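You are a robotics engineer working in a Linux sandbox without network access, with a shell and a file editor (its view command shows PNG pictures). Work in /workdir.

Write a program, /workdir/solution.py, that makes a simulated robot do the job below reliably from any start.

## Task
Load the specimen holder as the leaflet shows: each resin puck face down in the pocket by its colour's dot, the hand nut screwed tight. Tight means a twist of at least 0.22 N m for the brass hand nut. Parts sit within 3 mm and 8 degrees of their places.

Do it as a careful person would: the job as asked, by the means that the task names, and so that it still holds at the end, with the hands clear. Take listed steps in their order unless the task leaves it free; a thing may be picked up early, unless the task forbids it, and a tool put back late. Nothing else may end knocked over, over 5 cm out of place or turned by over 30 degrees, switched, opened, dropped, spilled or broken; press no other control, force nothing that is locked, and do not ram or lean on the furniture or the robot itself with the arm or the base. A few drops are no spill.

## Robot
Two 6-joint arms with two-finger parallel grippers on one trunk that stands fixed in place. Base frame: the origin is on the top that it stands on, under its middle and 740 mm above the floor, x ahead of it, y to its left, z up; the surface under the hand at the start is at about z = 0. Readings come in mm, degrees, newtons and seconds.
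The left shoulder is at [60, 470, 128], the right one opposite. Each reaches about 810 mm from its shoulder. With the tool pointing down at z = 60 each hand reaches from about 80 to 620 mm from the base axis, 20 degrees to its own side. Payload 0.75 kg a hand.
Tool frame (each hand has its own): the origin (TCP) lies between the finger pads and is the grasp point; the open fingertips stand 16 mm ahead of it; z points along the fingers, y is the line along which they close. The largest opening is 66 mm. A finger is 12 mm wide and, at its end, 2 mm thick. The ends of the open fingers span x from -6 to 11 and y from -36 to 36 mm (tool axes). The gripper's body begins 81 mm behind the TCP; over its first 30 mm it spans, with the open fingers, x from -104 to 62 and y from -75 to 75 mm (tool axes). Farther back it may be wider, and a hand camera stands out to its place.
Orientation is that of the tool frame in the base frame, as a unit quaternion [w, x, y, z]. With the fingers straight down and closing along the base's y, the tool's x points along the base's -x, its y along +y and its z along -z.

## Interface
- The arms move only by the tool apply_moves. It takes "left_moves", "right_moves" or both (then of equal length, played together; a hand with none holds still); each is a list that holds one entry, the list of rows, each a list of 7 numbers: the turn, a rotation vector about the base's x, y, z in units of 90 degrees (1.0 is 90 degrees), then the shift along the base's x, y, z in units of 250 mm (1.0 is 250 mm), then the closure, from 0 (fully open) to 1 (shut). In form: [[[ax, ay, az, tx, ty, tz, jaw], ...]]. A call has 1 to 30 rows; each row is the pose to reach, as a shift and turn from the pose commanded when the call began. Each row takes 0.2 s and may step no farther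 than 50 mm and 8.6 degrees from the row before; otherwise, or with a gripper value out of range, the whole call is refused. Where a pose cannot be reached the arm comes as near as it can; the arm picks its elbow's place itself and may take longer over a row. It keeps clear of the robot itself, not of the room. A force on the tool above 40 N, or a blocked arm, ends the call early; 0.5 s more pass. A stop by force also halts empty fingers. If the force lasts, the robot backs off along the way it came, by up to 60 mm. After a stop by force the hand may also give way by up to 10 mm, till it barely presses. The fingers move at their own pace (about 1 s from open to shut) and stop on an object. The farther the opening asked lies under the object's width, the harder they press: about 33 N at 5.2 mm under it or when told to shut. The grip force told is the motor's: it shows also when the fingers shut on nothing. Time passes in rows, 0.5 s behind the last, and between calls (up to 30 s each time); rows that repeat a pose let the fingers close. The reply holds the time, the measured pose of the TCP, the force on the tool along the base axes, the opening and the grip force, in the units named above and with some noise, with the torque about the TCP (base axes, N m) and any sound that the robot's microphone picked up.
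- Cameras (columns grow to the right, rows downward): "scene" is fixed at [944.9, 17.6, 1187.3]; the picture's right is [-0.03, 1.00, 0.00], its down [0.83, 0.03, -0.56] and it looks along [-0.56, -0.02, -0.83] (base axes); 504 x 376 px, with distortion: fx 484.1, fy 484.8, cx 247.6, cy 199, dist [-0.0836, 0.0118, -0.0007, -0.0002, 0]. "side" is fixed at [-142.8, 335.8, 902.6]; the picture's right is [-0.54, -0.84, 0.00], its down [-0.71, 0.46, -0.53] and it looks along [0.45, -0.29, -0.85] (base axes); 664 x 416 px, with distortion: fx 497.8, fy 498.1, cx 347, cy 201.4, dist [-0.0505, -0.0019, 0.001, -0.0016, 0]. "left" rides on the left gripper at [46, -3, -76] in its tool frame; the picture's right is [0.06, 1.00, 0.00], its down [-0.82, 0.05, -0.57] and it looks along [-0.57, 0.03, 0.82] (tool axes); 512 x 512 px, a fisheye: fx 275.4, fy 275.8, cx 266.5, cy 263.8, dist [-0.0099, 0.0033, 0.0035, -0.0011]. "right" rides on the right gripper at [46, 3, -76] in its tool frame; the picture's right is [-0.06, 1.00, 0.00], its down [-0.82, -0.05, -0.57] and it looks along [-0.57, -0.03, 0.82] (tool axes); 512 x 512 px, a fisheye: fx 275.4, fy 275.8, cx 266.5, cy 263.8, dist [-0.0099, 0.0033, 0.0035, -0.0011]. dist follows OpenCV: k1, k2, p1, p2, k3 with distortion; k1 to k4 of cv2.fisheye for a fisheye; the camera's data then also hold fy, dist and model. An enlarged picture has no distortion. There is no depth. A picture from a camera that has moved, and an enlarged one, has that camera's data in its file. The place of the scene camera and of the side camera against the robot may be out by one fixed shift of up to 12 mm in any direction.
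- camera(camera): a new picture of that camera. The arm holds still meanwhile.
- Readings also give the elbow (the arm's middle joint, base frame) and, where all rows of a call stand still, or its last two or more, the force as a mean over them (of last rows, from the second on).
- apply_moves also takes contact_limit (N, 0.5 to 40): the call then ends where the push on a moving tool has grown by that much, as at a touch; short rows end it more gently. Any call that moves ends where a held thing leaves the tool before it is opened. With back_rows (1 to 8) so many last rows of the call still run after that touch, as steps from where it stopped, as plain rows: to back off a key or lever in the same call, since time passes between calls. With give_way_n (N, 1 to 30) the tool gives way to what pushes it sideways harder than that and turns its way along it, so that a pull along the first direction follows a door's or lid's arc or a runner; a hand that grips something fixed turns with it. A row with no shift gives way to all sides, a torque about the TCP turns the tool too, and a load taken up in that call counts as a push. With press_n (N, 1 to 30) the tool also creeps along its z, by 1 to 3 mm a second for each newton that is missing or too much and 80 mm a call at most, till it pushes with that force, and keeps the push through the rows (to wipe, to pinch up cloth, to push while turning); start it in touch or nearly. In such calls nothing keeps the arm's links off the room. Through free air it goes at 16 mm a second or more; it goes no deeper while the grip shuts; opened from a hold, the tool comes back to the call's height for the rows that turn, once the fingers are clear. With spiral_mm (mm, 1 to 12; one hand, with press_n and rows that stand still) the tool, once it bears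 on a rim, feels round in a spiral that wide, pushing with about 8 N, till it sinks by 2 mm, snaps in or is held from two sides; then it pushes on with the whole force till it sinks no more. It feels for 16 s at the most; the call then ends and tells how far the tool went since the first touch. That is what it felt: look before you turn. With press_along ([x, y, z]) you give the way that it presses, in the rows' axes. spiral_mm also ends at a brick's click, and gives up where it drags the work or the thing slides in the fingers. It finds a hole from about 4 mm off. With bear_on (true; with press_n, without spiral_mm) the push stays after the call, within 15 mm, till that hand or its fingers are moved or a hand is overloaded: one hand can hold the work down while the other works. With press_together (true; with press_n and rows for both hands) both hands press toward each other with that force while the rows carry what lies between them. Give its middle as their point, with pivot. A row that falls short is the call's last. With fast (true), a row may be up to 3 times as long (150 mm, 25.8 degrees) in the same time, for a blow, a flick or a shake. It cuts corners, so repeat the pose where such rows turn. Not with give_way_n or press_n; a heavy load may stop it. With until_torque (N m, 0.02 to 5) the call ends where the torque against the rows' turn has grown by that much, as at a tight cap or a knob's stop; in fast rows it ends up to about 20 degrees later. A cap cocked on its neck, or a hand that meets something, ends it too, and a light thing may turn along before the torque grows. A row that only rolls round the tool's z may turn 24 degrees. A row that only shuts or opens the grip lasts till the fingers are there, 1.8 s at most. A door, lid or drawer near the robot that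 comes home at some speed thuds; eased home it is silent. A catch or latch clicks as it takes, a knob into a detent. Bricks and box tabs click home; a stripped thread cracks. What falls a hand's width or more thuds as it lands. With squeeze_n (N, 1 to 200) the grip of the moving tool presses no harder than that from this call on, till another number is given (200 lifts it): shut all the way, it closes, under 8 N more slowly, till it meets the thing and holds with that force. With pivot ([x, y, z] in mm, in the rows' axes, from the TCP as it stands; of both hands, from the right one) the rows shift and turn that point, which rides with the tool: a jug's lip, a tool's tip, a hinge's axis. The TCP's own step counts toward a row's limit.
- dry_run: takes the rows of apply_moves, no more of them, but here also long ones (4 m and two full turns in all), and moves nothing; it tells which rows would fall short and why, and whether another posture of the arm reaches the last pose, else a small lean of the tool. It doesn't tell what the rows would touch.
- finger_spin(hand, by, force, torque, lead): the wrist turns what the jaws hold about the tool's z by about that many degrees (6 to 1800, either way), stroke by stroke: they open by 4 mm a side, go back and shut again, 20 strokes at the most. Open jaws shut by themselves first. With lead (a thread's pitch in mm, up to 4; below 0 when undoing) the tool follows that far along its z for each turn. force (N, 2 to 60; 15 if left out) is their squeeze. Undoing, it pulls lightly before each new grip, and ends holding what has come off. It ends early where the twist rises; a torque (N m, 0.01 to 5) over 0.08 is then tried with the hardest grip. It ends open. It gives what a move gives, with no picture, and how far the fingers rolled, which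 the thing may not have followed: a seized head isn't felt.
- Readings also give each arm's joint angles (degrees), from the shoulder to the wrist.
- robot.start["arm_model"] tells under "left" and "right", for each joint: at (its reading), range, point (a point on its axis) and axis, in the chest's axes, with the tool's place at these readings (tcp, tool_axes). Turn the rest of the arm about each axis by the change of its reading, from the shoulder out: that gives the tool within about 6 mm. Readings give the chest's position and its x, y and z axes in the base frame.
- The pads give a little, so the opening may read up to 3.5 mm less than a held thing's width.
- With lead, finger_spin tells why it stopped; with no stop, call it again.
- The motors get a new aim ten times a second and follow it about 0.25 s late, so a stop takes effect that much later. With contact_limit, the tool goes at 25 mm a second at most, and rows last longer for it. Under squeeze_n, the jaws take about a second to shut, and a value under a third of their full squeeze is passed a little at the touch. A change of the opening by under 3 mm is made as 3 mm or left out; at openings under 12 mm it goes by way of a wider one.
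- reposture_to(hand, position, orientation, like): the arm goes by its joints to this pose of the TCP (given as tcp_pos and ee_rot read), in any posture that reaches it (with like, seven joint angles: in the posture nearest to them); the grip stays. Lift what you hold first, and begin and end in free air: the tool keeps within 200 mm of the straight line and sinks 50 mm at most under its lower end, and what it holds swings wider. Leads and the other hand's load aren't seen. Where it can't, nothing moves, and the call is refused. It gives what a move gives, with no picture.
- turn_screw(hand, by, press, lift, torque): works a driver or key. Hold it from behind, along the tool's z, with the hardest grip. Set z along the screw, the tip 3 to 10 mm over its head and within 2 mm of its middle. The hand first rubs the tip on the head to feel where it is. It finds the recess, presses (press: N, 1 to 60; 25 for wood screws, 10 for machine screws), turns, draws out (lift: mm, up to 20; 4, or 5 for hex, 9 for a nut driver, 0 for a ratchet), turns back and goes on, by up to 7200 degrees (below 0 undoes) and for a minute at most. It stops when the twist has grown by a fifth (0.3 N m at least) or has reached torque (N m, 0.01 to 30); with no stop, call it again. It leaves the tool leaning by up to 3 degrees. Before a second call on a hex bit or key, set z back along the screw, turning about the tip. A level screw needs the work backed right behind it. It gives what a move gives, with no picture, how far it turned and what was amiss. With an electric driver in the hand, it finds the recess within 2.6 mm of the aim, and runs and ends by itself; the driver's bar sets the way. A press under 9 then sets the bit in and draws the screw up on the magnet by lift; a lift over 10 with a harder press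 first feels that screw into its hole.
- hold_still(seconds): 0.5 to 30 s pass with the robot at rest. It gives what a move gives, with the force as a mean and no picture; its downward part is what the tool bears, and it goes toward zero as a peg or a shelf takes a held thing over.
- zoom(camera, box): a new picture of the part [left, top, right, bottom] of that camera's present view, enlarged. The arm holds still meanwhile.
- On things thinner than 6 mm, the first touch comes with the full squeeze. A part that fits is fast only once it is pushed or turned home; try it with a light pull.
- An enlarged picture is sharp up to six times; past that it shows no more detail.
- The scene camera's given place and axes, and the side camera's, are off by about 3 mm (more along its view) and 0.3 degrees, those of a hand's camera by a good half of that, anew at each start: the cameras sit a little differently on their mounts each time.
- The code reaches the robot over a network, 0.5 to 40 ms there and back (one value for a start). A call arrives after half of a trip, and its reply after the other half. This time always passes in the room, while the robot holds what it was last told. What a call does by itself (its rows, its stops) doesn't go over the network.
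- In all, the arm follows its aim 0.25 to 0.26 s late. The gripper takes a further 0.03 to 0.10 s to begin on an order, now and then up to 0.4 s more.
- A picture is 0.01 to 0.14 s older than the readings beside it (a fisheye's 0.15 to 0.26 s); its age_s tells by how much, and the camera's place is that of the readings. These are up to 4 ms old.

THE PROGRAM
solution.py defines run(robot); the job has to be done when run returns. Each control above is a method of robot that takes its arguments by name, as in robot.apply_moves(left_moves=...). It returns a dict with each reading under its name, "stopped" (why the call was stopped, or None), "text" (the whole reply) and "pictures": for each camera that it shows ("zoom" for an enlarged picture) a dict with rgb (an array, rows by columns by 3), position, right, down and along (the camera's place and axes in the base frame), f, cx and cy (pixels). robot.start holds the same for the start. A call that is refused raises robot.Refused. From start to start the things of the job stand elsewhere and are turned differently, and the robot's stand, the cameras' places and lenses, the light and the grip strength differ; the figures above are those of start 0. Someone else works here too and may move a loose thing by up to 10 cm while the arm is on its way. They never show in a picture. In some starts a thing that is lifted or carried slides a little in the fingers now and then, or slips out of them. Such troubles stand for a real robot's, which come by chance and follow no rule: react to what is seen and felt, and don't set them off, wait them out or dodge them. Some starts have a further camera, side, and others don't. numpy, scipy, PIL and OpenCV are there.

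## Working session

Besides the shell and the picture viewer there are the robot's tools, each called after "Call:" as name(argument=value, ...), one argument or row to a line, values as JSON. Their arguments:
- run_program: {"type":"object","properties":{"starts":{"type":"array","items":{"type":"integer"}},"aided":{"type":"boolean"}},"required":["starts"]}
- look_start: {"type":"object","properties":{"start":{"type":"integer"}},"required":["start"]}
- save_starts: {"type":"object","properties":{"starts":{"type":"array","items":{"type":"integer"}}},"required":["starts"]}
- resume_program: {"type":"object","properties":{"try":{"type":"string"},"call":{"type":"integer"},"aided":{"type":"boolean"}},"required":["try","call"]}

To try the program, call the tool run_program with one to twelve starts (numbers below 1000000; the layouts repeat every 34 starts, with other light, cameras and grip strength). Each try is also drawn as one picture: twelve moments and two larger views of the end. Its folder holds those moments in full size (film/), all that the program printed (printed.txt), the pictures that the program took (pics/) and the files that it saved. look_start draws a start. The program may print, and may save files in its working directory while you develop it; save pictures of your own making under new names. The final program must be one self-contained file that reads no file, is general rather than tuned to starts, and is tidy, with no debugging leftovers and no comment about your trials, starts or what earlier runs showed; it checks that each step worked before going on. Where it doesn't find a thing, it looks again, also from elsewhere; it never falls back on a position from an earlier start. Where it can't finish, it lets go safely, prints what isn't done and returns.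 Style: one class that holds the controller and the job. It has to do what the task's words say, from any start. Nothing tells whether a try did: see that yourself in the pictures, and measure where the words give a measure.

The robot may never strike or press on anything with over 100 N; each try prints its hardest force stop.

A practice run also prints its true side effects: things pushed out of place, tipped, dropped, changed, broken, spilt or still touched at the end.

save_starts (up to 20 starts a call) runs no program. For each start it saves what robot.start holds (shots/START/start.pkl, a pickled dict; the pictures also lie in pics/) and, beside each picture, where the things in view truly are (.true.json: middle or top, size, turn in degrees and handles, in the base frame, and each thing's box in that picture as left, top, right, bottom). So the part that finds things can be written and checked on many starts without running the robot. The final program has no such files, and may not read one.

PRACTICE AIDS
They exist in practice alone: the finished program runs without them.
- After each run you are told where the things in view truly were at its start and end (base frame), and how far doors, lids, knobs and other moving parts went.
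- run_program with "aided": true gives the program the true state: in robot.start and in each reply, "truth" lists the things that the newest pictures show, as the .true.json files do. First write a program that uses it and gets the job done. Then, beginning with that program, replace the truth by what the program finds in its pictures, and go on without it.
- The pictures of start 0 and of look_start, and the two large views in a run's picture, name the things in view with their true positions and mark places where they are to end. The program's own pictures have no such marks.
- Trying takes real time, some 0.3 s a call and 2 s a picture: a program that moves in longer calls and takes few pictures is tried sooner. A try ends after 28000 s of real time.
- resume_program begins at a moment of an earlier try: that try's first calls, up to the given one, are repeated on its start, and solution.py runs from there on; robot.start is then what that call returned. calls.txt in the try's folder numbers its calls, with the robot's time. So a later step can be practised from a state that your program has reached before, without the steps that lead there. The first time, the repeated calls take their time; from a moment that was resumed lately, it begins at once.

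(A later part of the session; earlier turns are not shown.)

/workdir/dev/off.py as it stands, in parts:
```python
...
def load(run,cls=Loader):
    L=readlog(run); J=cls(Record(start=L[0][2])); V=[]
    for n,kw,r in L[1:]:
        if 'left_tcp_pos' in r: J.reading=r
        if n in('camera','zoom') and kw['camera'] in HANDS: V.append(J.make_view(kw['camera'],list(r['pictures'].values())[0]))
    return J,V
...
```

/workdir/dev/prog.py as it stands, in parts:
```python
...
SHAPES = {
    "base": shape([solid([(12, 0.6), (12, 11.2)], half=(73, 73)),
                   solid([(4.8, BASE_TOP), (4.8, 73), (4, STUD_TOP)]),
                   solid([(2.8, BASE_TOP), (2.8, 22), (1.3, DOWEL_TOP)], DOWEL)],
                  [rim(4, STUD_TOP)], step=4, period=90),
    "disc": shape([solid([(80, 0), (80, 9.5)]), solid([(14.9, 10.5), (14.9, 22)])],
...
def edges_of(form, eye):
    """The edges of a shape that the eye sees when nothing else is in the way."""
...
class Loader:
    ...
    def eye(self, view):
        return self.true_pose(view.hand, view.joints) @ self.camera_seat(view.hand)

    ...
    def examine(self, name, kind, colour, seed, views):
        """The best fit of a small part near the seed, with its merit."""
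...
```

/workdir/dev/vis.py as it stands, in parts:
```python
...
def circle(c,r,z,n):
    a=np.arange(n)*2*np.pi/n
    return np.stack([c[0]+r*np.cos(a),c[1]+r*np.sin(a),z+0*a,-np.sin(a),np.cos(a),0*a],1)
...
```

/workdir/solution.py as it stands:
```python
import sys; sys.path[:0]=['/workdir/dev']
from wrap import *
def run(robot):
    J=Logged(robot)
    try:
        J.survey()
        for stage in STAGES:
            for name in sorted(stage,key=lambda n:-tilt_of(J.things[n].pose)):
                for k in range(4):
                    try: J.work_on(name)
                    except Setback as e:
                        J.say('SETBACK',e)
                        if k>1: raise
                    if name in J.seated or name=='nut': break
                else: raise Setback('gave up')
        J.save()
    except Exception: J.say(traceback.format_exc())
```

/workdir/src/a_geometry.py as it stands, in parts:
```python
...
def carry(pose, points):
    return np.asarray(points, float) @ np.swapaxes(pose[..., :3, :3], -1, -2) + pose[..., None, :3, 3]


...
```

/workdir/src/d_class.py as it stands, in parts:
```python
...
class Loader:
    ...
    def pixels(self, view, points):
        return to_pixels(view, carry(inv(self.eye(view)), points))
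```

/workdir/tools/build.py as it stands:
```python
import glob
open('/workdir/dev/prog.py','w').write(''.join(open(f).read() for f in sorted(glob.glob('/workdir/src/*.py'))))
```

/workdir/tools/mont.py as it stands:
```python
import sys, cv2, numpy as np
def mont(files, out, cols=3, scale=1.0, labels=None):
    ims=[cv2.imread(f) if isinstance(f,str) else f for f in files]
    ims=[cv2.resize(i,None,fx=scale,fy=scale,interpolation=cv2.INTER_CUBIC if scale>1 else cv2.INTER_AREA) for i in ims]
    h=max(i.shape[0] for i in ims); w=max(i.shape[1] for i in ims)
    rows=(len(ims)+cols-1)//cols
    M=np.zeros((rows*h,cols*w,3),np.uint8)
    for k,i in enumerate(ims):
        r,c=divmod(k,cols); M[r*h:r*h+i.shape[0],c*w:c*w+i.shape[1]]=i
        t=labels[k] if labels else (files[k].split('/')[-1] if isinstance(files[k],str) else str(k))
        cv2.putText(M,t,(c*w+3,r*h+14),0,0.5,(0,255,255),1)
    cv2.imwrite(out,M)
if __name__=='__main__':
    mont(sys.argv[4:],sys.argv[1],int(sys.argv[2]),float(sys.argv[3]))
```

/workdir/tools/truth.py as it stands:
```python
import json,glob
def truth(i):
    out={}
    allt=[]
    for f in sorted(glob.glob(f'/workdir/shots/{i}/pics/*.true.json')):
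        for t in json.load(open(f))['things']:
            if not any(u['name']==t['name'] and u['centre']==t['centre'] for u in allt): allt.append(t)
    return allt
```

Call:
run_program(
  starts=[3,8,13,5],
)

```text
start 3: the program ran to its end; ended at 1297 s after 745 calls; force stops 0; side effects: none; picture: runs/015_start3/film.png
truly, at the start (base frame, mm): levelling plate middle [286.0, -26.0, 38.0], turned -86.0 degrees; silver pocket disc middle [385.0, 182.0, 30.0], turned -90.0 degrees; brass drive pin middle [441.0, 294.0, 29.0], turned -90.0 degrees; brass drive pin middle [386.0, 293.0, 29.0], turned -90.0 degrees; brass drive pin middle [331.0, 293.0, 29.0], turned -90.0 degrees; red resin puck middle [242.0, -262.0, 30.0], turned -87.0 degrees; yellow resin puck middle [269.0, 122.0, 30.0], turned 52.0 degrees; green resin puck middle [159.0, 300.0, 12.0], turned -134.0 degrees; blue resin puck middle [238.0, -195.0, 30.0], turned -87.0 degrees; black resin puck middle [247.0, 190.0, 30.0], turned 94.0 degrees; white resin puck middle [246.0, -330.0, 30.0], turned -87.0 degrees; blue pressure plate middle [370.0, -227.0, 28.0], turned -87.0 degrees; brass hand nut middle [358.0, -346.0, 26.0], turned -22.0 degrees; grey specimen holder board middle [346.0, 206.0, 9.0], turned -90.0 degrees; beige specimen holder board middle [333.0, -257.0, 9.0], turned -87.0 degrees; specimen holder leaflet middle [591.0, -15.0, 133.0], turned -91.0 degrees
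truly, at the end (base frame, mm): levelling plate middle [286.0, -26.0, 38.0], turned -86.0 degrees; silver pocket disc middle [286.0, -26.0, 24.0], turned -86.0 degrees; brass drive pin middle [316.0, 30.0, 34.0], turned -165.0 degrees; brass drive pin middle [222.0, -29.0, 34.0], turned 172.0 degrees; brass drive pin middle [320.0, -80.0, 33.0], turned -75.0 degrees; red resin puck middle [289.0, -78.0, 24.0], turned -83.0 degrees; yellow resin puck middle [332.0, -49.0, 24.0], turned 57.0 degrees; green resin puck middle [329.0, 3.0, 24.0], turned 110.0 degrees; blue resin puck middle [282.0, 26.0, 24.0], turned -83.0 degrees; black resin puck middle [239.0, -4.0, 24.0], turned 98.0 degrees; white resin puck middle [242.0, -56.0, 24.0], turned -67.0 degrees; blue pressure plate middle [286.0, -26.0, 46.0], turned -89.0 degrees; brass hand nut middle [286.0, -26.0, 64.0], turned 81.0 degrees; beige specimen holder board middle [333.0, -257.0, 9.0], turned -87.0 degrees; grey specimen holder board middle [346.0, 206.0, 9.0], turned -90.0 degrees; specimen holder leaflet middle [591.0, -15.0, 133.0], turned -91.0 degrees

start 8: the program ran to its end; ended at 1038 s after 603 calls; force stops 0; side effects: none; picture: runs/015_start8/film.png
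truly, at the start (base frame, mm): levelling plate middle [352.0, -6.0, 38.0], turned -162.0 degrees; silver pocket disc middle [373.0, 201.0, 30.0], turned -90.0 degrees; brass drive pin middle [430.0, 312.0, 29.0], turned -90.0 degrees; brass drive pin middle [385.0, 343.0, 20.0], turned -122.0 degrees; brass drive pin middle [320.0, 312.0, 29.0], turned -90.0 degrees; red resin puck middle [239.0, -259.0, 30.0], turned -88.0 degrees; yellow resin puck middle [243.0, 157.0, 30.0], turned -90.0 degrees; green resin puck middle [161.0, 254.0, 12.0], turned 172.0 degrees; blue resin puck middle [248.0, -167.0, 30.0], turned -154.0 degrees; black resin puck middle [243.0, 225.0, 30.0], turned -90.0 degrees; white resin puck middle [264.0, -339.0, 30.0], turned 15.0 degrees; blue pressure plate middle [367.0, -226.0, 28.0], turned -88.0 degrees; brass hand nut middle [366.0, -362.0, 26.0], turned 117.0 degrees; specimen holder leaflet middle [597.0, 12.0, 133.0], turned -92.0 degrees; beige specimen holder board middle [331.0, -255.0, 9.0], turned -88.0 degrees; grey specimen holder board middle [335.0, 225.0, 9.0], turned -90.0 degrees
truly, at the end (base frame, mm): levelling plate middle [352.0, -6.0, 38.0], turned -163.0 degrees; silver pocket disc middle [352.0, -6.0, 24.0], turned -163.0 degrees; brass drive pin middle [308.0, -52.0, 33.0], turned -129.0 degrees; brass drive pin middle [334.0, 55.0, 33.0], turned -150.0 degrees; brass drive pin middle [414.0, -21.0, 33.0], turned -129.0 degrees; red resin puck middle [302.0, -22.0, 24.0], turned -85.0 degrees; yellow resin puck middle [341.0, -57.0, 24.0], turned -103.0 degrees; green resin puck middle [390.0, -41.0, 24.0], turned -96.0 degrees; blue resin puck middle [402.0, 9.0, 24.0], turned -166.0 degrees;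 black resin puck middle [364.0, 45.0, 24.0], turned -102.0 degrees; white resin puck middle [314.0, 29.0, 24.0], turned 37.0 degrees; blue pressure plate middle [352.0, -6.0, 46.0], turned -44.0 degrees; brass hand nut middle [352.0, -6.0, 69.0], turned -93.0 degrees; specimen holder leaflet middle [597.0, 12.0, 133.0], turned -92.0 degrees; grey specimen holder board middle [335.0, 225.0, 9.0], turned -90.0 degrees; beige specimen holder board middle [331.0, -255.0, 9.0], turned -88.0 degrees

start 13: the program ran to its end; ended at 523 s after 366 calls; force stops 0; side effects: none; picture: runs/015_start13/film.png
truly, at the start (base frame, mm): levelling plate middle [294.0, -15.0, 38.0], turned -81.0 degrees; silver pocket disc middle [373.0, 201.0, 30.0], turned -90.0 degrees; brass drive pin middle [430.0, 312.0, 29.0], turned -90.0 degrees; brass drive pin middle [462.0, 343.0, 20.0], turned 147.0 degrees; brass drive pin middle [382.0, 344.0, 20.0], turned -169.0 degrees; red resin puck middle [224.0, -252.0, 30.0], turned -39.0 degrees; yellow resin puck middle [243.0, 157.0, 30.0], turned -90.0 degrees; green resin puck middle [169.0, 322.0, 12.0], turned 36.0 degrees; blue resin puck middle [236.0, -203.0, 30.0], turned -99.0 degrees; black resin puck middle [241.0, 242.0, 30.0], turned 132.0 degrees; white resin puck middle [221.0, -315.0, 30.0], turned 173.0 degrees; blue pressure plate middle [358.0, -263.0, 28.0], turned -99.0 degrees; brass hand nut middle [294.0, -391.0, 26.0], turned 127.0 degrees; grey specimen holder board middle [335.0, 225.0, 9.0], turned -90.0 degrees; beige specimen holder board middle [316.0, -284.0, 9.0], turned -99.0 degrees; specimen holder leaflet middle [595.0, 21.0, 133.0], turned -92.0 degrees
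truly, at the end (base frame, mm): levelling plate middle [294.0, -15.0, 38.0], turned -81.0 degrees; silver pocket disc middle [294.0, -15.0, 24.0], turned -81.0 degrees; brass drive pin middle [430.0, 312.0, 29.0], turned -90.0 degrees; brass drive pin middle [462.0, 343.0, 20.0], turned 147.0 degrees; brass drive pin middle [382.0, 344.0, 20.0], turned -169.0 degrees; red resin puck middle [302.0, -67.0, 24.0], turned -30.0 degrees; yellow resin puck middle [343.0, -33.0, 24.0], turned -95.0 degrees; green resin puck middle [334.0, 18.0, 24.0], turned -45.0 degrees; blue resin puck middle [286.0, 37.0, 24.0], turned -90.0 degrees; black resin puck middle [280.0, 196.0, 30.0], turned 134.0 degrees; white resin puck middle [254.0, -48.0, 24.0], turned -163.0 degrees; blue pressure plate middle [358.0, -263.0, 28.0], turned -99.0 degrees; brass hand nut middle [294.0, -391.0, 26.0], turned 127.0 degrees; grey specimen holder board middle [335.0, 225.0, 9.0], turned -90.0 degrees; beige specimen holder board middle [316.0, -284.0, 9.0], turned -99.0 degrees; yellow polishing cloth middle [100.0, -733.0, 19.0], its own corners [[45.0, -735.0, 1.0], [100.0, -815.0, 1.0], [151.0, -812.0, 5.0], [89.0, -594.0, 1.0]], 27% lying open

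start 5: the program ran to its end; ended at 922 s after 651 calls; force stops 0; side effects: none; picture: runs/015_start5/film.png
truly, at the start (base frame, mm): levelling plate middle [352.0, 1.0, 38.0], turned 177.0 degrees; silver pocket disc middle [373.0, 201.0, 30.0], turned -90.0 degrees; brass drive pin middle [430.0, 312.0, 29.0], turned -90.0 degrees; brass drive pin middle [375.0, 312.0, 29.0], turned -90.0 degrees; brass drive pin middle [394.0, 367.0, 6.0], turned -1.0 degrees; red resin puck middle [262.0, -231.0, 30.0], turned 6.0 degrees; yellow resin puck middle [232.0, 158.0, 30.0], turned 0.0 degrees; green resin puck middle [174.0, 258.0, 12.0], turned -46.0 degrees; blue resin puck middle [256.0, -101.0, 15.0], turned -178.0 degrees; black resin puck middle [239.0, 209.0, 30.0], turned -154.0 degrees; white resin puck middle [255.0, -317.0, 30.0], turned -85.0 degrees; blue pressure plate middle [376.0, -210.0, 28.0], turned -85.0 degrees; brass hand nut middle [381.0, -333.0, 26.0], turned -108.0 degrees; grey specimen holder board middle [335.0, 225.0, 9.0], turned -90.0 degrees; beige specimen holder board middle [340.0, -241.0, 9.0], turned -85.0 degrees; specimen holder leaflet middle [594.0, -16.0, 133.0], turned -91.0 degrees
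truly, at the end (base frame, mm): levelling plate middle [352.0, 1.0, 38.0], turned 177.0 degrees; silver pocket disc middle [353.0, 1.0, 24.0], turned 176.0 degrees; brass drive pin middle [295.0, -27.0, 33.0], turned -128.0 degrees; brass drive pin middle [357.0, 65.0, 33.0], turned -124.0 degrees; brass drive pin middle [406.0, -34.0, 33.0], turned 148.0 degrees; red resin puck middle [301.0, 5.0, 24.0], turned 2.0 degrees; yellow resin puck middle [324.0, -42.0, 24.0], turned -19.0 degrees; green resin puck middle [376.0, -45.0, 24.0], turned 25.0 degrees; blue resin puck middle [404.0, -2.0, 24.0], turned 157.0 degrees; black resin puck middle [382.0, 45.0, 24.0], turned -171.0 degrees; white resin puck middle [330.0, 48.0, 24.0], turned -44.0 degrees; blue pressure plate middle [353.0, 1.0, 46.0], turned -64.0 degrees; brass hand nut middle [381.0, -333.0, 26.0], turned -108.0 degrees; beige specimen holder board middle [340.0, -241.0, 9.0], turned -85.0 degrees; grey specimen holder board middle [335.0, 225.0, 9.0], turned -90.0 degrees; yellow polishing cloth middle [100.0, -733.0, 19.0], its own corners [[45.0, -735.0, 1.0], [100.0, -815.0, 1.0], [151.0, -812.0, 5.0], [89.0, -594.0, 1.0]], 27% lying open
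```

```bash
cd /workdir; grep -A200 "work_on nut" runs/015_start3/dbg.txt | grep -v "^left_\|^chest\|right_joint\|right_elbow\|^right_ee\|^$" | cut -c1-420; echo ======; grep -A200 "work_on nut" runs/015_start8/dbg.txt | grep -E "^\[|stop|finger" | cut -c1-300
```

```text
[687 t896 cpu57] == work_on nut
[691 t904 cpu58] examine nut m0.38 q0.63 [-1.1  0.2  0.7] T1 
[698 t921 cpu58] examine nut m0.89 q0.89 [0.9 1.1 2. ] T2 
[698 t921 cpu59] plan right final cost 0.7 (0.6 0.0) lean 2(+2) 0(+0) open 54.0 54.0
[700 t924 cpu59] refit nut q0.64 sh1.00 [-0.   0.5  1.7] [ 0. -0. -0.] T2.2
[714 t936 cpu59] lower () {'entry': 15} n13 end -0.2 [-0.7  0.1  0.2  0.1  0.1  0.2]
[715 t937 cpu59] shut 35.0 33.2
[718 t943 cpu59] track plate True q0.81 sh0.58 [-0.7  0.1 -0.3 -0.  -0.  -0.3]
[718 t943 cpu59] refit nut q0.85 sh0.59 [-0.2 -0.5 -1.2] [ 0.8 -1.9 -0. ] T1.4
[731 t954 cpu59] lower (19,) {'guided': True} n14 end 8.7 [-0.2 -0.2 -8.7 -0.1 -0.1 -0.2]
[732 t1022 cpu59] time: 1022.4
right_tcp_pos: [287.1, -28.0, 79.4]
right_force: [2.7, 6.0, 0.2]
right_mean force: [2.87, 5.59, 0.45]
right_wrist_torque: [-0.13, 0.04, -0.02]
right_opening: 66.0
right_gripper_force: 0.1
fingers rolled: 593.0
strokes: 5 [287.2 -27.2  81.3]
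[734 t1098 cpu59] time: 1098.1
right_tcp_pos: [284.4, -22.2, 62.7]
right_force: [-1.7, -5.2, -2.2]
right_mean force: [-1.96, -4.51, -1.19]
right_wrist_torque: [0.12, -0.04, 0.01]
right_opening: 66.0
right_gripper_force: 0.0
fingers rolled: 339.0
strokes: 4 [284.5 -21.3  64.6]
[736 t1162 cpu59] time: 1161.9
right_tcp_pos: [286.9, -26.8, 60.4]
right_force: [2.7, 4.9, 0.7]
right_mean force: [2.21, 4.25, 1.06]
right_wrist_torque: [-0.11, 0.1, -0.02]
right_opening: 47.8
right_gripper_force: 0.0
fingers rolled: 518.0
strokes: 7 [287.  -25.9  62.3]
[738 t1216 cpu60] STOPPED finger_spin the arm has no room for the strokes
[738 t1216 cpu60] time: 1215.9
right_tcp_pos: [286.6, -27.2, 62.0]
right_force: [1.2, 0.5, -0.9]
right_wrist_torque: [0.06, 0.08, 0.03]
right_opening: 32.0
right_gripper_force: 17.8
fingers rolled: 164.0
strokes: 6
stopped: the arm has no room for the strokes [286.7 -26.3  63.9]
[740 t1292 cpu60] time: 1292.4
right_tcp_pos: [283.9, -30.8, 57.8]
right_force: [1.2, 5.7, 1.7]
right_mean force: [1.14, 5.45, 2.4]
right_wrist_torque: [-0.07, 0.07, 0.02]
right_opening: 65.9
right_gripper_force: 0.1
fingers rolled: 540.0
strokes: 4 [284.  -29.8  59.7]
[745 t1297 cpu60] track plate True q0.77 sh0.62 [ 0.7 -0.8 -0.1 -0.1  0.  -2.3]
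[745 t1297 cpu60] refit nut q0.77 sh0.97 [-0.4  0.2  0.9] [ 1.  -1.7 -0. ] T2.1
[745 t1297 cpu60] confirm nut True
======
[556 t732 cpu55] == work_on nut
[560 t741 cpu56] examine nut m0.73 q0.73 [-0.2  0.5  1.3] T0 
[560 t741 cpu56] plan right final cost 1.1 (0.3 0.8) lean 0(-0) 0(+0) open 54.0 54.0
[562 t745 cpu56] refit nut q0.53 sh1.00 [-0.6 -0.1  1.3] [-0. -0. -0.] T0.5
[574 t755 cpu56] lower () {'entry': 15} n11 end 0.5 [ 0.6  0.4 -0.5  0.1 -0.2  0.2]
[575 t757 cpu56] shut 34.8 29.1
[578 t763 cpu56] track plate True q0.88 sh0.54 [-0.3  0.3 -0.  -0.  -0.   0.5]
[578 t763 cpu56] refit nut q0.82 sh0.59 [ 0.3  0.6 -0.7] [ 0.3 -3.2 -0. ] T2.9
[589 t772 cpu56] lower (19,) {'guided': True} n12 end 9.1 [ 0.7  0.  -9.2 -0.2 -0.   0.2]
[590 t807 cpu56] STOPPED finger_spin the arm has no room for the strokes
[590 t807 cpu56] time: 806.7
fingers rolled: 155.0
stopped: the arm has no room for the strokes [351.1  -5.6  65.7]
[592 t867 cpu56] time: 867.1
fingers rolled: 306.0
[594 t929 cpu57] time: 929.1
fingers rolled: 162.0
[596 t991 cpu57] time: 990.9
fingers rolled: 220.0
[598 t1033 cpu57] STOPPED finger_spin the arm has no room for the strokes
[598 t1033 cpu57] time: 1033.3
fingers rolled: 124.0
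stopped: the arm has no room for the strokes [350.7  -3.7  60.3]
[603 t1038 cpu57] track plate True q0.80 sh0.66 [-0.5  0.4 -0.1  0.1 -0.  -2. ]
[603 t1038 cpu57] refit nut q0.77 sh1.00 [-0.4 -0.3  4.8] [ 2.3 -0.3 -0. ] T2.4
[603 t1038 cpu57] confirm nut False
```

```bash
cd /workdir; grep -A200 "work_on black" runs/015_start13/dbg.txt | grep "^\[" | cut -c1-170; echo ======; grep -A200 "work_on nut" runs/015_start5/dbg.txt | grep "^\["| cut -c1-170; for s in 3 8 13 5; do echo "-- $s"; grep -E "SETBACK|False|SOUND|STOPPED" runs/015_start$s/dbg.txt | cut -c1-170; done
```

```text
[334 t459 cpu49] == work_on black puck
[338 t468 cpu50] examine black puck m0.00 q0.20 [  9.  -10.1   6.8] T43 face 1.0
[345 t484 cpu51] examine black puck m0.16 q0.41 [-8.6  0.9 -2.9] T133 face 1.2
[345 t484 cpu51] examine black puck m0.02 q0.19 [-2.1 -4.3  2.4] T32 face 0.4
[345 t484 cpu51] SETBACK it is not to be seen
[345 t484 cpu51] == work_on black puck
[349 t490 cpu52] examine black puck m0.00 q0.12 [4.3 5.8 7.5] T3 face 0.9
[355 t501 cpu53] examine black puck m0.49 q0.51 [ 4.1 -1.8  3.5] T84 face 0.3
[355 t501 cpu53] examine black puck m0.10 q0.30 [-8.1 -4.5  9.3] T127 face 0.6
[355 t501 cpu53] examine black puck m0.11 q0.29 [-6.  -6.3 10.4] T125 face 0.6
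[355 t501 cpu54] examine black puck m0.39 q0.48 [ 0.3 -6.9  6.4] T44 face 0.0
[355 t501 cpu54] SETBACK it is not to be seen
[355 t501 cpu54] == work_on black puck
[359 t508 cpu54] examine black puck m-0.06 q0.14 [ 3.2 -5.   0.4] T45 face 0.5
[366 t523 cpu55] examine black puck m0.27 q0.39 [ 1.  -1.2 -0.3] T138 face 1.2
[366 t523 cpu56] examine black puck m0.04 q0.21 [-2.2 -8.4 -4.8] T90 face 0.9
[366 t523 cpu56] SETBACK it is not to be seen
[366 t523 cpu56] Traceback (most recent call last):
======
[641 t900 cpu65] == work_on nut
[645 t909 cpu65] examine nut m0.42 q0.42 [ 1.7  1.8 -3.1] T4 
[651 t922 cpu66] examine nut m0.27 q0.30 [ 3.7  2.8 -5. ] T176 
[651 t922 cpu66] SETBACK it is not to be seen
-- 3
[430 t578 cpu49] confirm second pin False
[556 t730 cpu53] confirm first pin False
[597 t784 cpu54] confirm first pin False
[738 t1216 cpu60] STOPPED finger_spin the arm has no room for the strokes
-- 8
[590 t807 cpu56] STOPPED finger_spin the arm has no room for the strokes
[598 t1033 cpu57] STOPPED finger_spin the arm has no room for the strokes
[603 t1038 cpu57] confirm nut False
-- 13
[345 t484 cpu51] SETBACK it is not to be seen
[355 t501 cpu54] SETBACK it is not to be seen
[366 t523 cpu56] SETBACK it is not to be seen
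-- 5
[369 t550 cpu55] SETBACK it is not to be seen
[549 t776 cpu62] confirm first pin False
[651 t922 cpu66] SETBACK it is not to be seen
```

```bash
cd /workdir; python3 tools/mont.py v/m.png 4 0.75 runs/015_start13/ov/0336_black* runs/015_start13/ov/0341_black* runs/015_start13/ov/0343_black* runs/015_start13/ov/0345_black* runs/015_start5/ov/0643_nut* runs/015_start5/ov/0645_nut* runs/015_start5/ov/0647_nut* runs/015_start3/ov/0700_nut* 2>&1 | tail -1; ls runs/015_start13/ov | tail -22 | head -8; ls runs/015_start5/ov | tail -6; ls -la --time-style=full-iso runs/015_start*/st/* | awk '{print $7,$9}' | grep -E "/(0038|0687|0745|0556|0603|0641).pkl"; grep -E "white|black" runs/015_start13/dbg.txt | head -8 | cut -c1-150
```

```text
0299_yellowpuck_refit.jpg
0315_disc_track.jpg
0315_yellowpuck_refit.jpg
0322_disc_track.jpg
0322_yellowpuck_refit.jpg
0334_disc_track.jpg
0334_yellowpuck_refit.jpg
0336_blackpuck_exam.jpg
0641_plate_refit.jpg
0643_nut_exam.jpg
0645_nut_exam.jpg
0647_nut_exam.jpg
0649_nut_exam.jpg
0651_nut_exam.jpg
19:40:34.931161077 runs/015_start13/st/0038.pkl
19:40:32.081129727 runs/015_start3/st/0038.pkl
19:56:17.985662187 runs/015_start3/st/0556.pkl
20:00:23.515133752 runs/015_start3/st/0687.pkl
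20:11:20.921726038 runs/015_start3/st/0745.pkl
19:40:32.609183016 runs/015_start5/st/0038.pkl
19:59:57.102985207 runs/015_start5/st/0641.pkl
19:40:31.406701327 runs/015_start8/st/0038.pkl
19:56:59.746351348 runs/015_start8/st/0556.pkl
20:06:52.915617342 runs/015_start8/st/0603.pkl
[38 t71 cpu36]     black puck [236.2 244.3  17.8] yaw -0 T2
[38 t71 cpu36]     white puck [ 217.4 -313.4   17.6] yaw 0 T2
[250 t355 cpu45] == work_on white puck
[254 t365 cpu46] examine white puck m0.81 q0.81 [-0.7  0.2  0.8] T2 face 1.0
[256 t372 cpu46] refit white puck q0.81 sh1.00 [ 0.4 -0.1 -0.6] [ 0.  -0.2 -0. ] T1.8
[272 t390 cpu47] refit white puck q0.88 sh0.52 [-0.1 -0.2 -0.2] [-0.3  0.3  0. ] T0.6
[280 t396 cpu47] refit white puck q0.93 sh0.52 [ 0.1  0.  -0.3] [-0. -0.  0.] T0.1
[292 t407 cpu47] refit white puck q0.96 sh0.78 [0.3 0.9 0.3] [ 2.2  1.9 -0. ] T2.9
```

View /workdir/v/m.png

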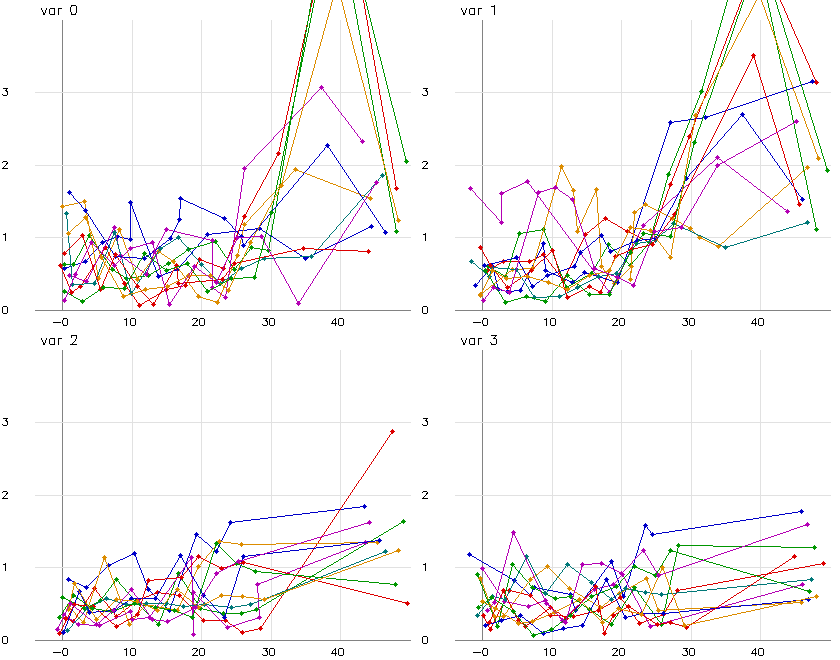

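```bash
cd /workdir; ls runs/015_start13/ov | tail -15 | head -8; python3 tools/mont.py v/m.png 4 0.75 runs/015_start13/ov/0336_black* $(ls runs/015_start13/ov/034*black* | head -3) runs/015_start5/ov/0643_nut* runs/015_start5/ov/0645_nut* runs/015_start5/ov/0647_nut* runs/015_start3/ov/0700_nut*
```

```text
0336_blackpuck_exam.jpg
0338_blackpuck_exam.jpg
0340_blackpuck_exam.jpg
0342_blackpuck_exam.jpg
0345_blackpuck_exam.jpg
0347_blackpuck_exam.jpg
0349_blackpuck_exam.jpg
0351_blackpuck_exam.jpg
```

View /workdir/v/m.png

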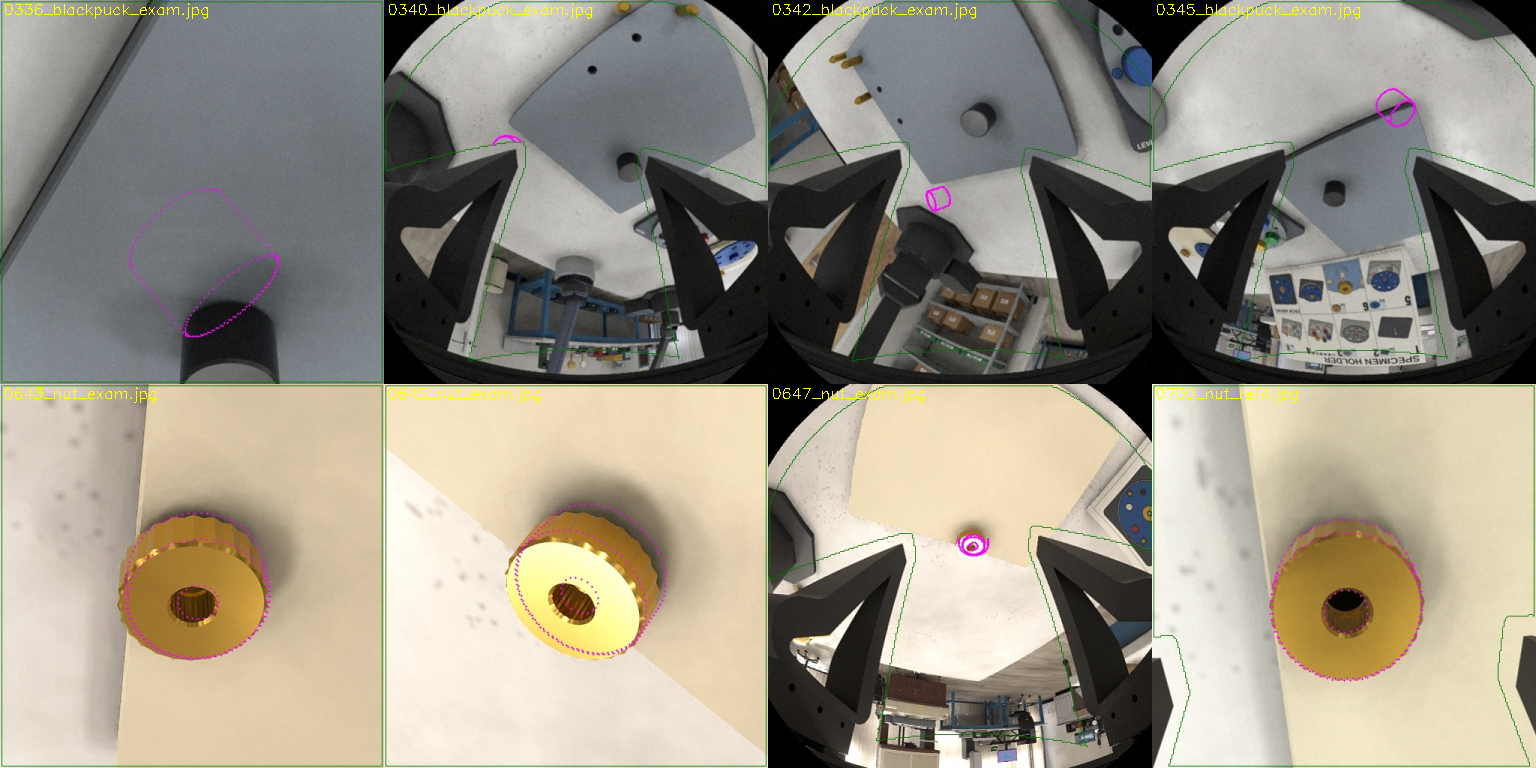

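```bash
cd /workdir; cat > dev/dd.py <<'E'
from off import *
import glob
def undump(f,cls=Loader):
    d,a=pickle.load(open(f,'rb')); J=cls.__new__(cls); vars(J).update(d)
    for t in J.things.values(): t.form=SHAPES[t.kind]
    return J,a
def crop(J,v,pose,form,rad,size=400,lines=()):
    c=carry(pose,[form.middle])[0]; px=J.pixels(v,[c])[0]; s=v.focal[0]/norm(J.eye(v)[:3,3]-c); k=size/(2*rad*s)
    M=np.array([[k,0,size/2-k*px[0]],[0,k,size/2-k*px[1]]]); im=cv2.warpAffine(v.rgb[...,::-1],M,(size,size),flags=cv2.INTER_CUBIC)
    o=inv(inv(J.eye(v))@pose)[:3,3]; P=J.pixels(v,carry(pose,edges_of(form,o)[:,:3]))
    for u in P@M[:,:2].T+M[:,2]: cv2.circle(im,(int(u[0]*16),int(u[1]*16)),14,(255,0,255),-1,cv2.LINE_AA,4)
    return im
E
cat > v/x.py <<'E'
import sys; sys.path[:0]=['/workdir/dev']
from dd import *
ims=[];lab=[]; cnt={}
for f in sorted(glob.glob('/workdir/runs/015_start[58]/st/*_exam.pkl')):
    J,(name,kind,colour,seed,views)=undump(f)
    key=kind
    if cnt.get(key,0)>={'puck':2,'pin':2,'nut':1}[kind] or (kind=='puck' and colour not in('blue','white')) or (kind=='nut' and 'start8' not in f): continue
    cnt[key]=cnt.get(key,0)+1
    r=J.examine(name,kind,colour,seed,views)
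    for v in views[:3]: ims.append(crop(J,v,r.pose,SHAPES[kind],24,380)); lab.append('%s m%.2f'%(name,r.merit))
mont(ims,'/workdir/v/m.png',4,1,lab)
E
python3 v/x.py
```

```text
(no output)
```

View /workdir/v/m.png

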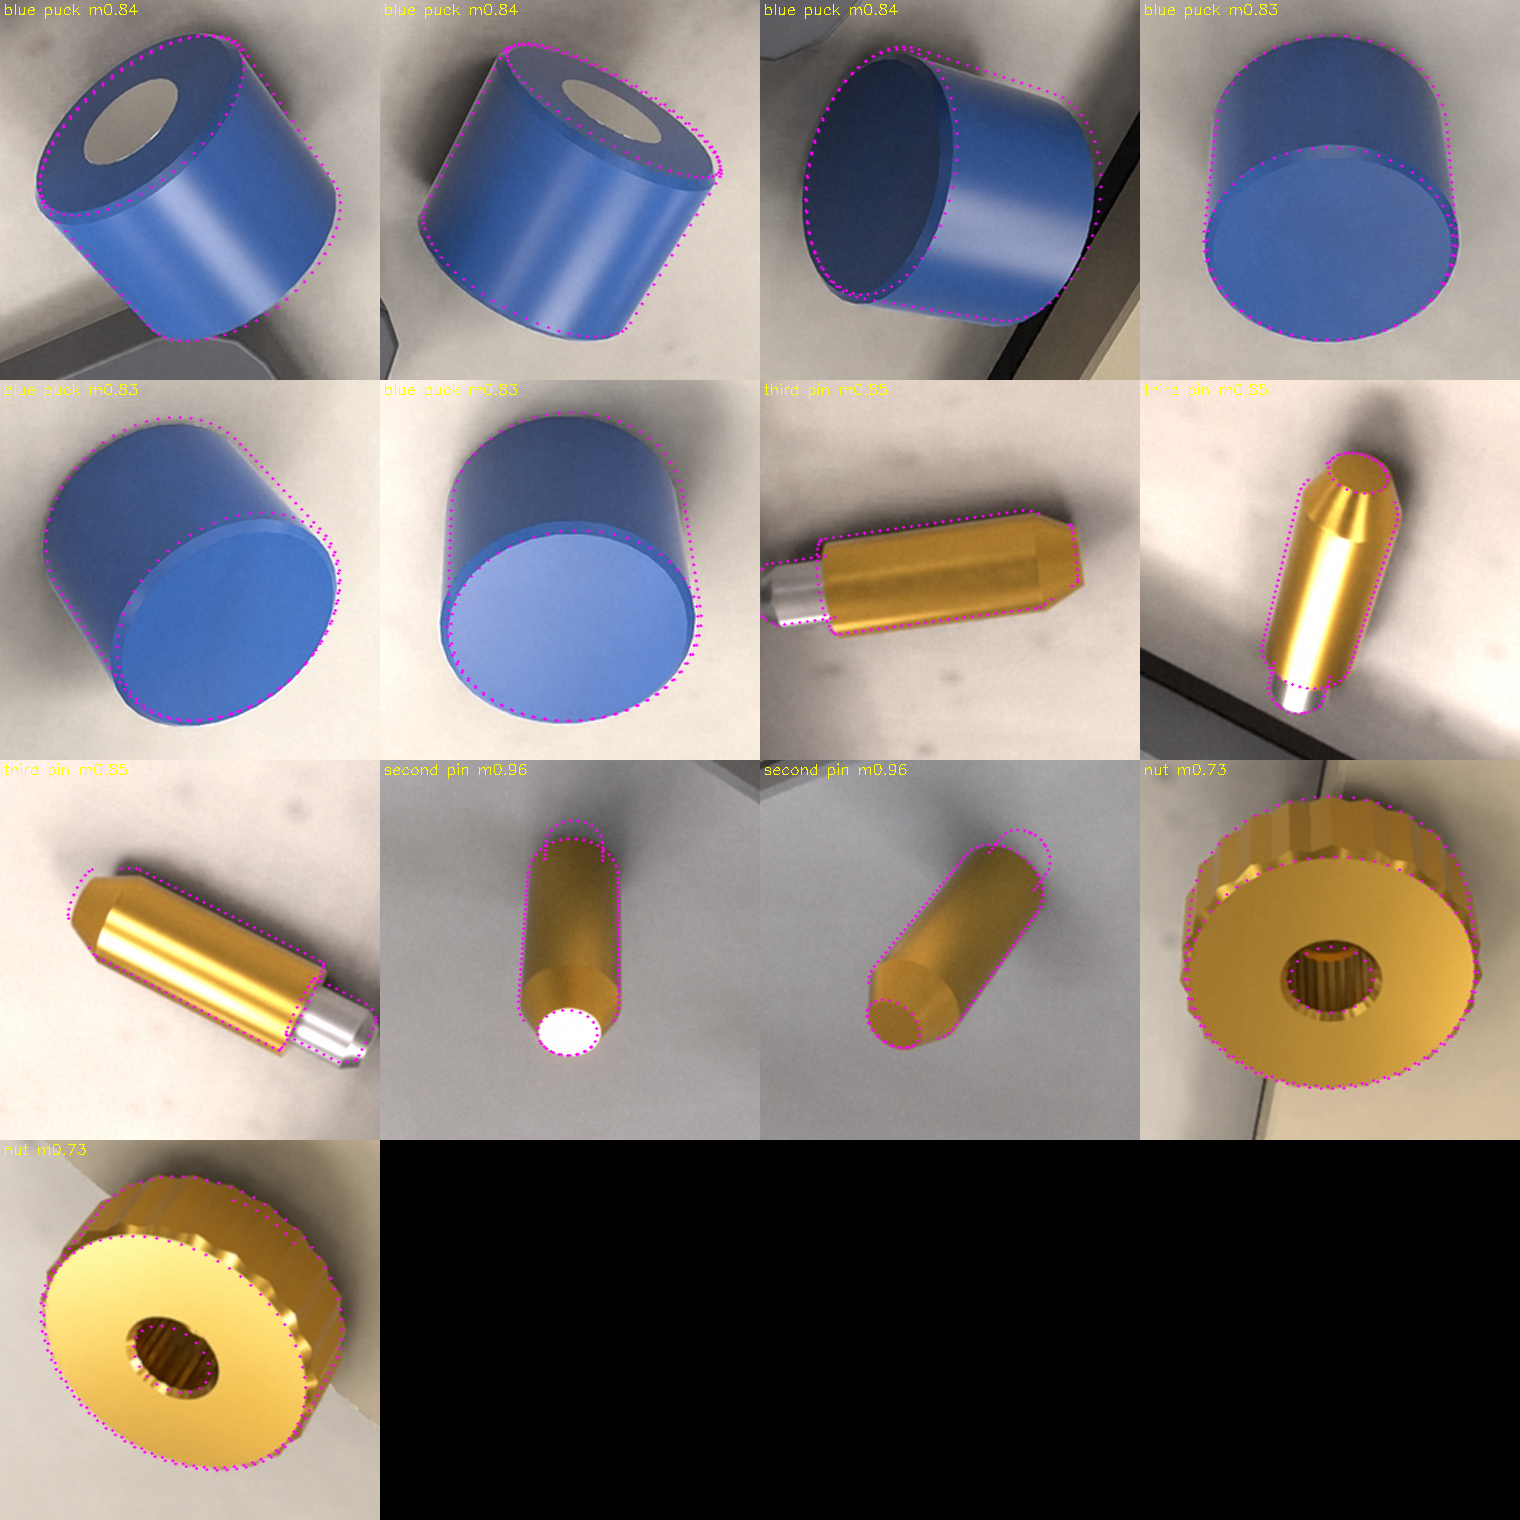

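```bash
cd /workdir; ls; wc -l src/*.py dev/*.py solution.py
```

```text
dev
pics
runs
shots
solution.py
src
start0
tools
v
   191 src/a_geometry.py
   150 src/b_shapes.py
   161 src/c_pictures.py
   113 src/d_class.py
   151 src/e_fit.py
   154 src/e_gind.py
   178 src/f_motion.py
   117 src/g_plan.py
   230 src/h_job.py
    75 dev/base.py
    65 dev/calib.py
    11 dev/calib2.py
    33 dev/calib3.py
    12 dev/dd.py
    59 dev/dims.py
    42 dev/off.py
  1445 dev/prog.py
    18 dev/t1.py
    16 dev/t10.py
    25 dev/t11.py
    33 dev/t2.py
    21 dev/t3.py
    19 dev/t4.py
    10 dev/t5.py
     8 dev/t6.py
    19 dev/t7.py
    26 dev/t8.py
    10 dev/t9.py
    82 dev/vis.py
    85 dev/wrap.py
    17 solution.py
  3576 total
```

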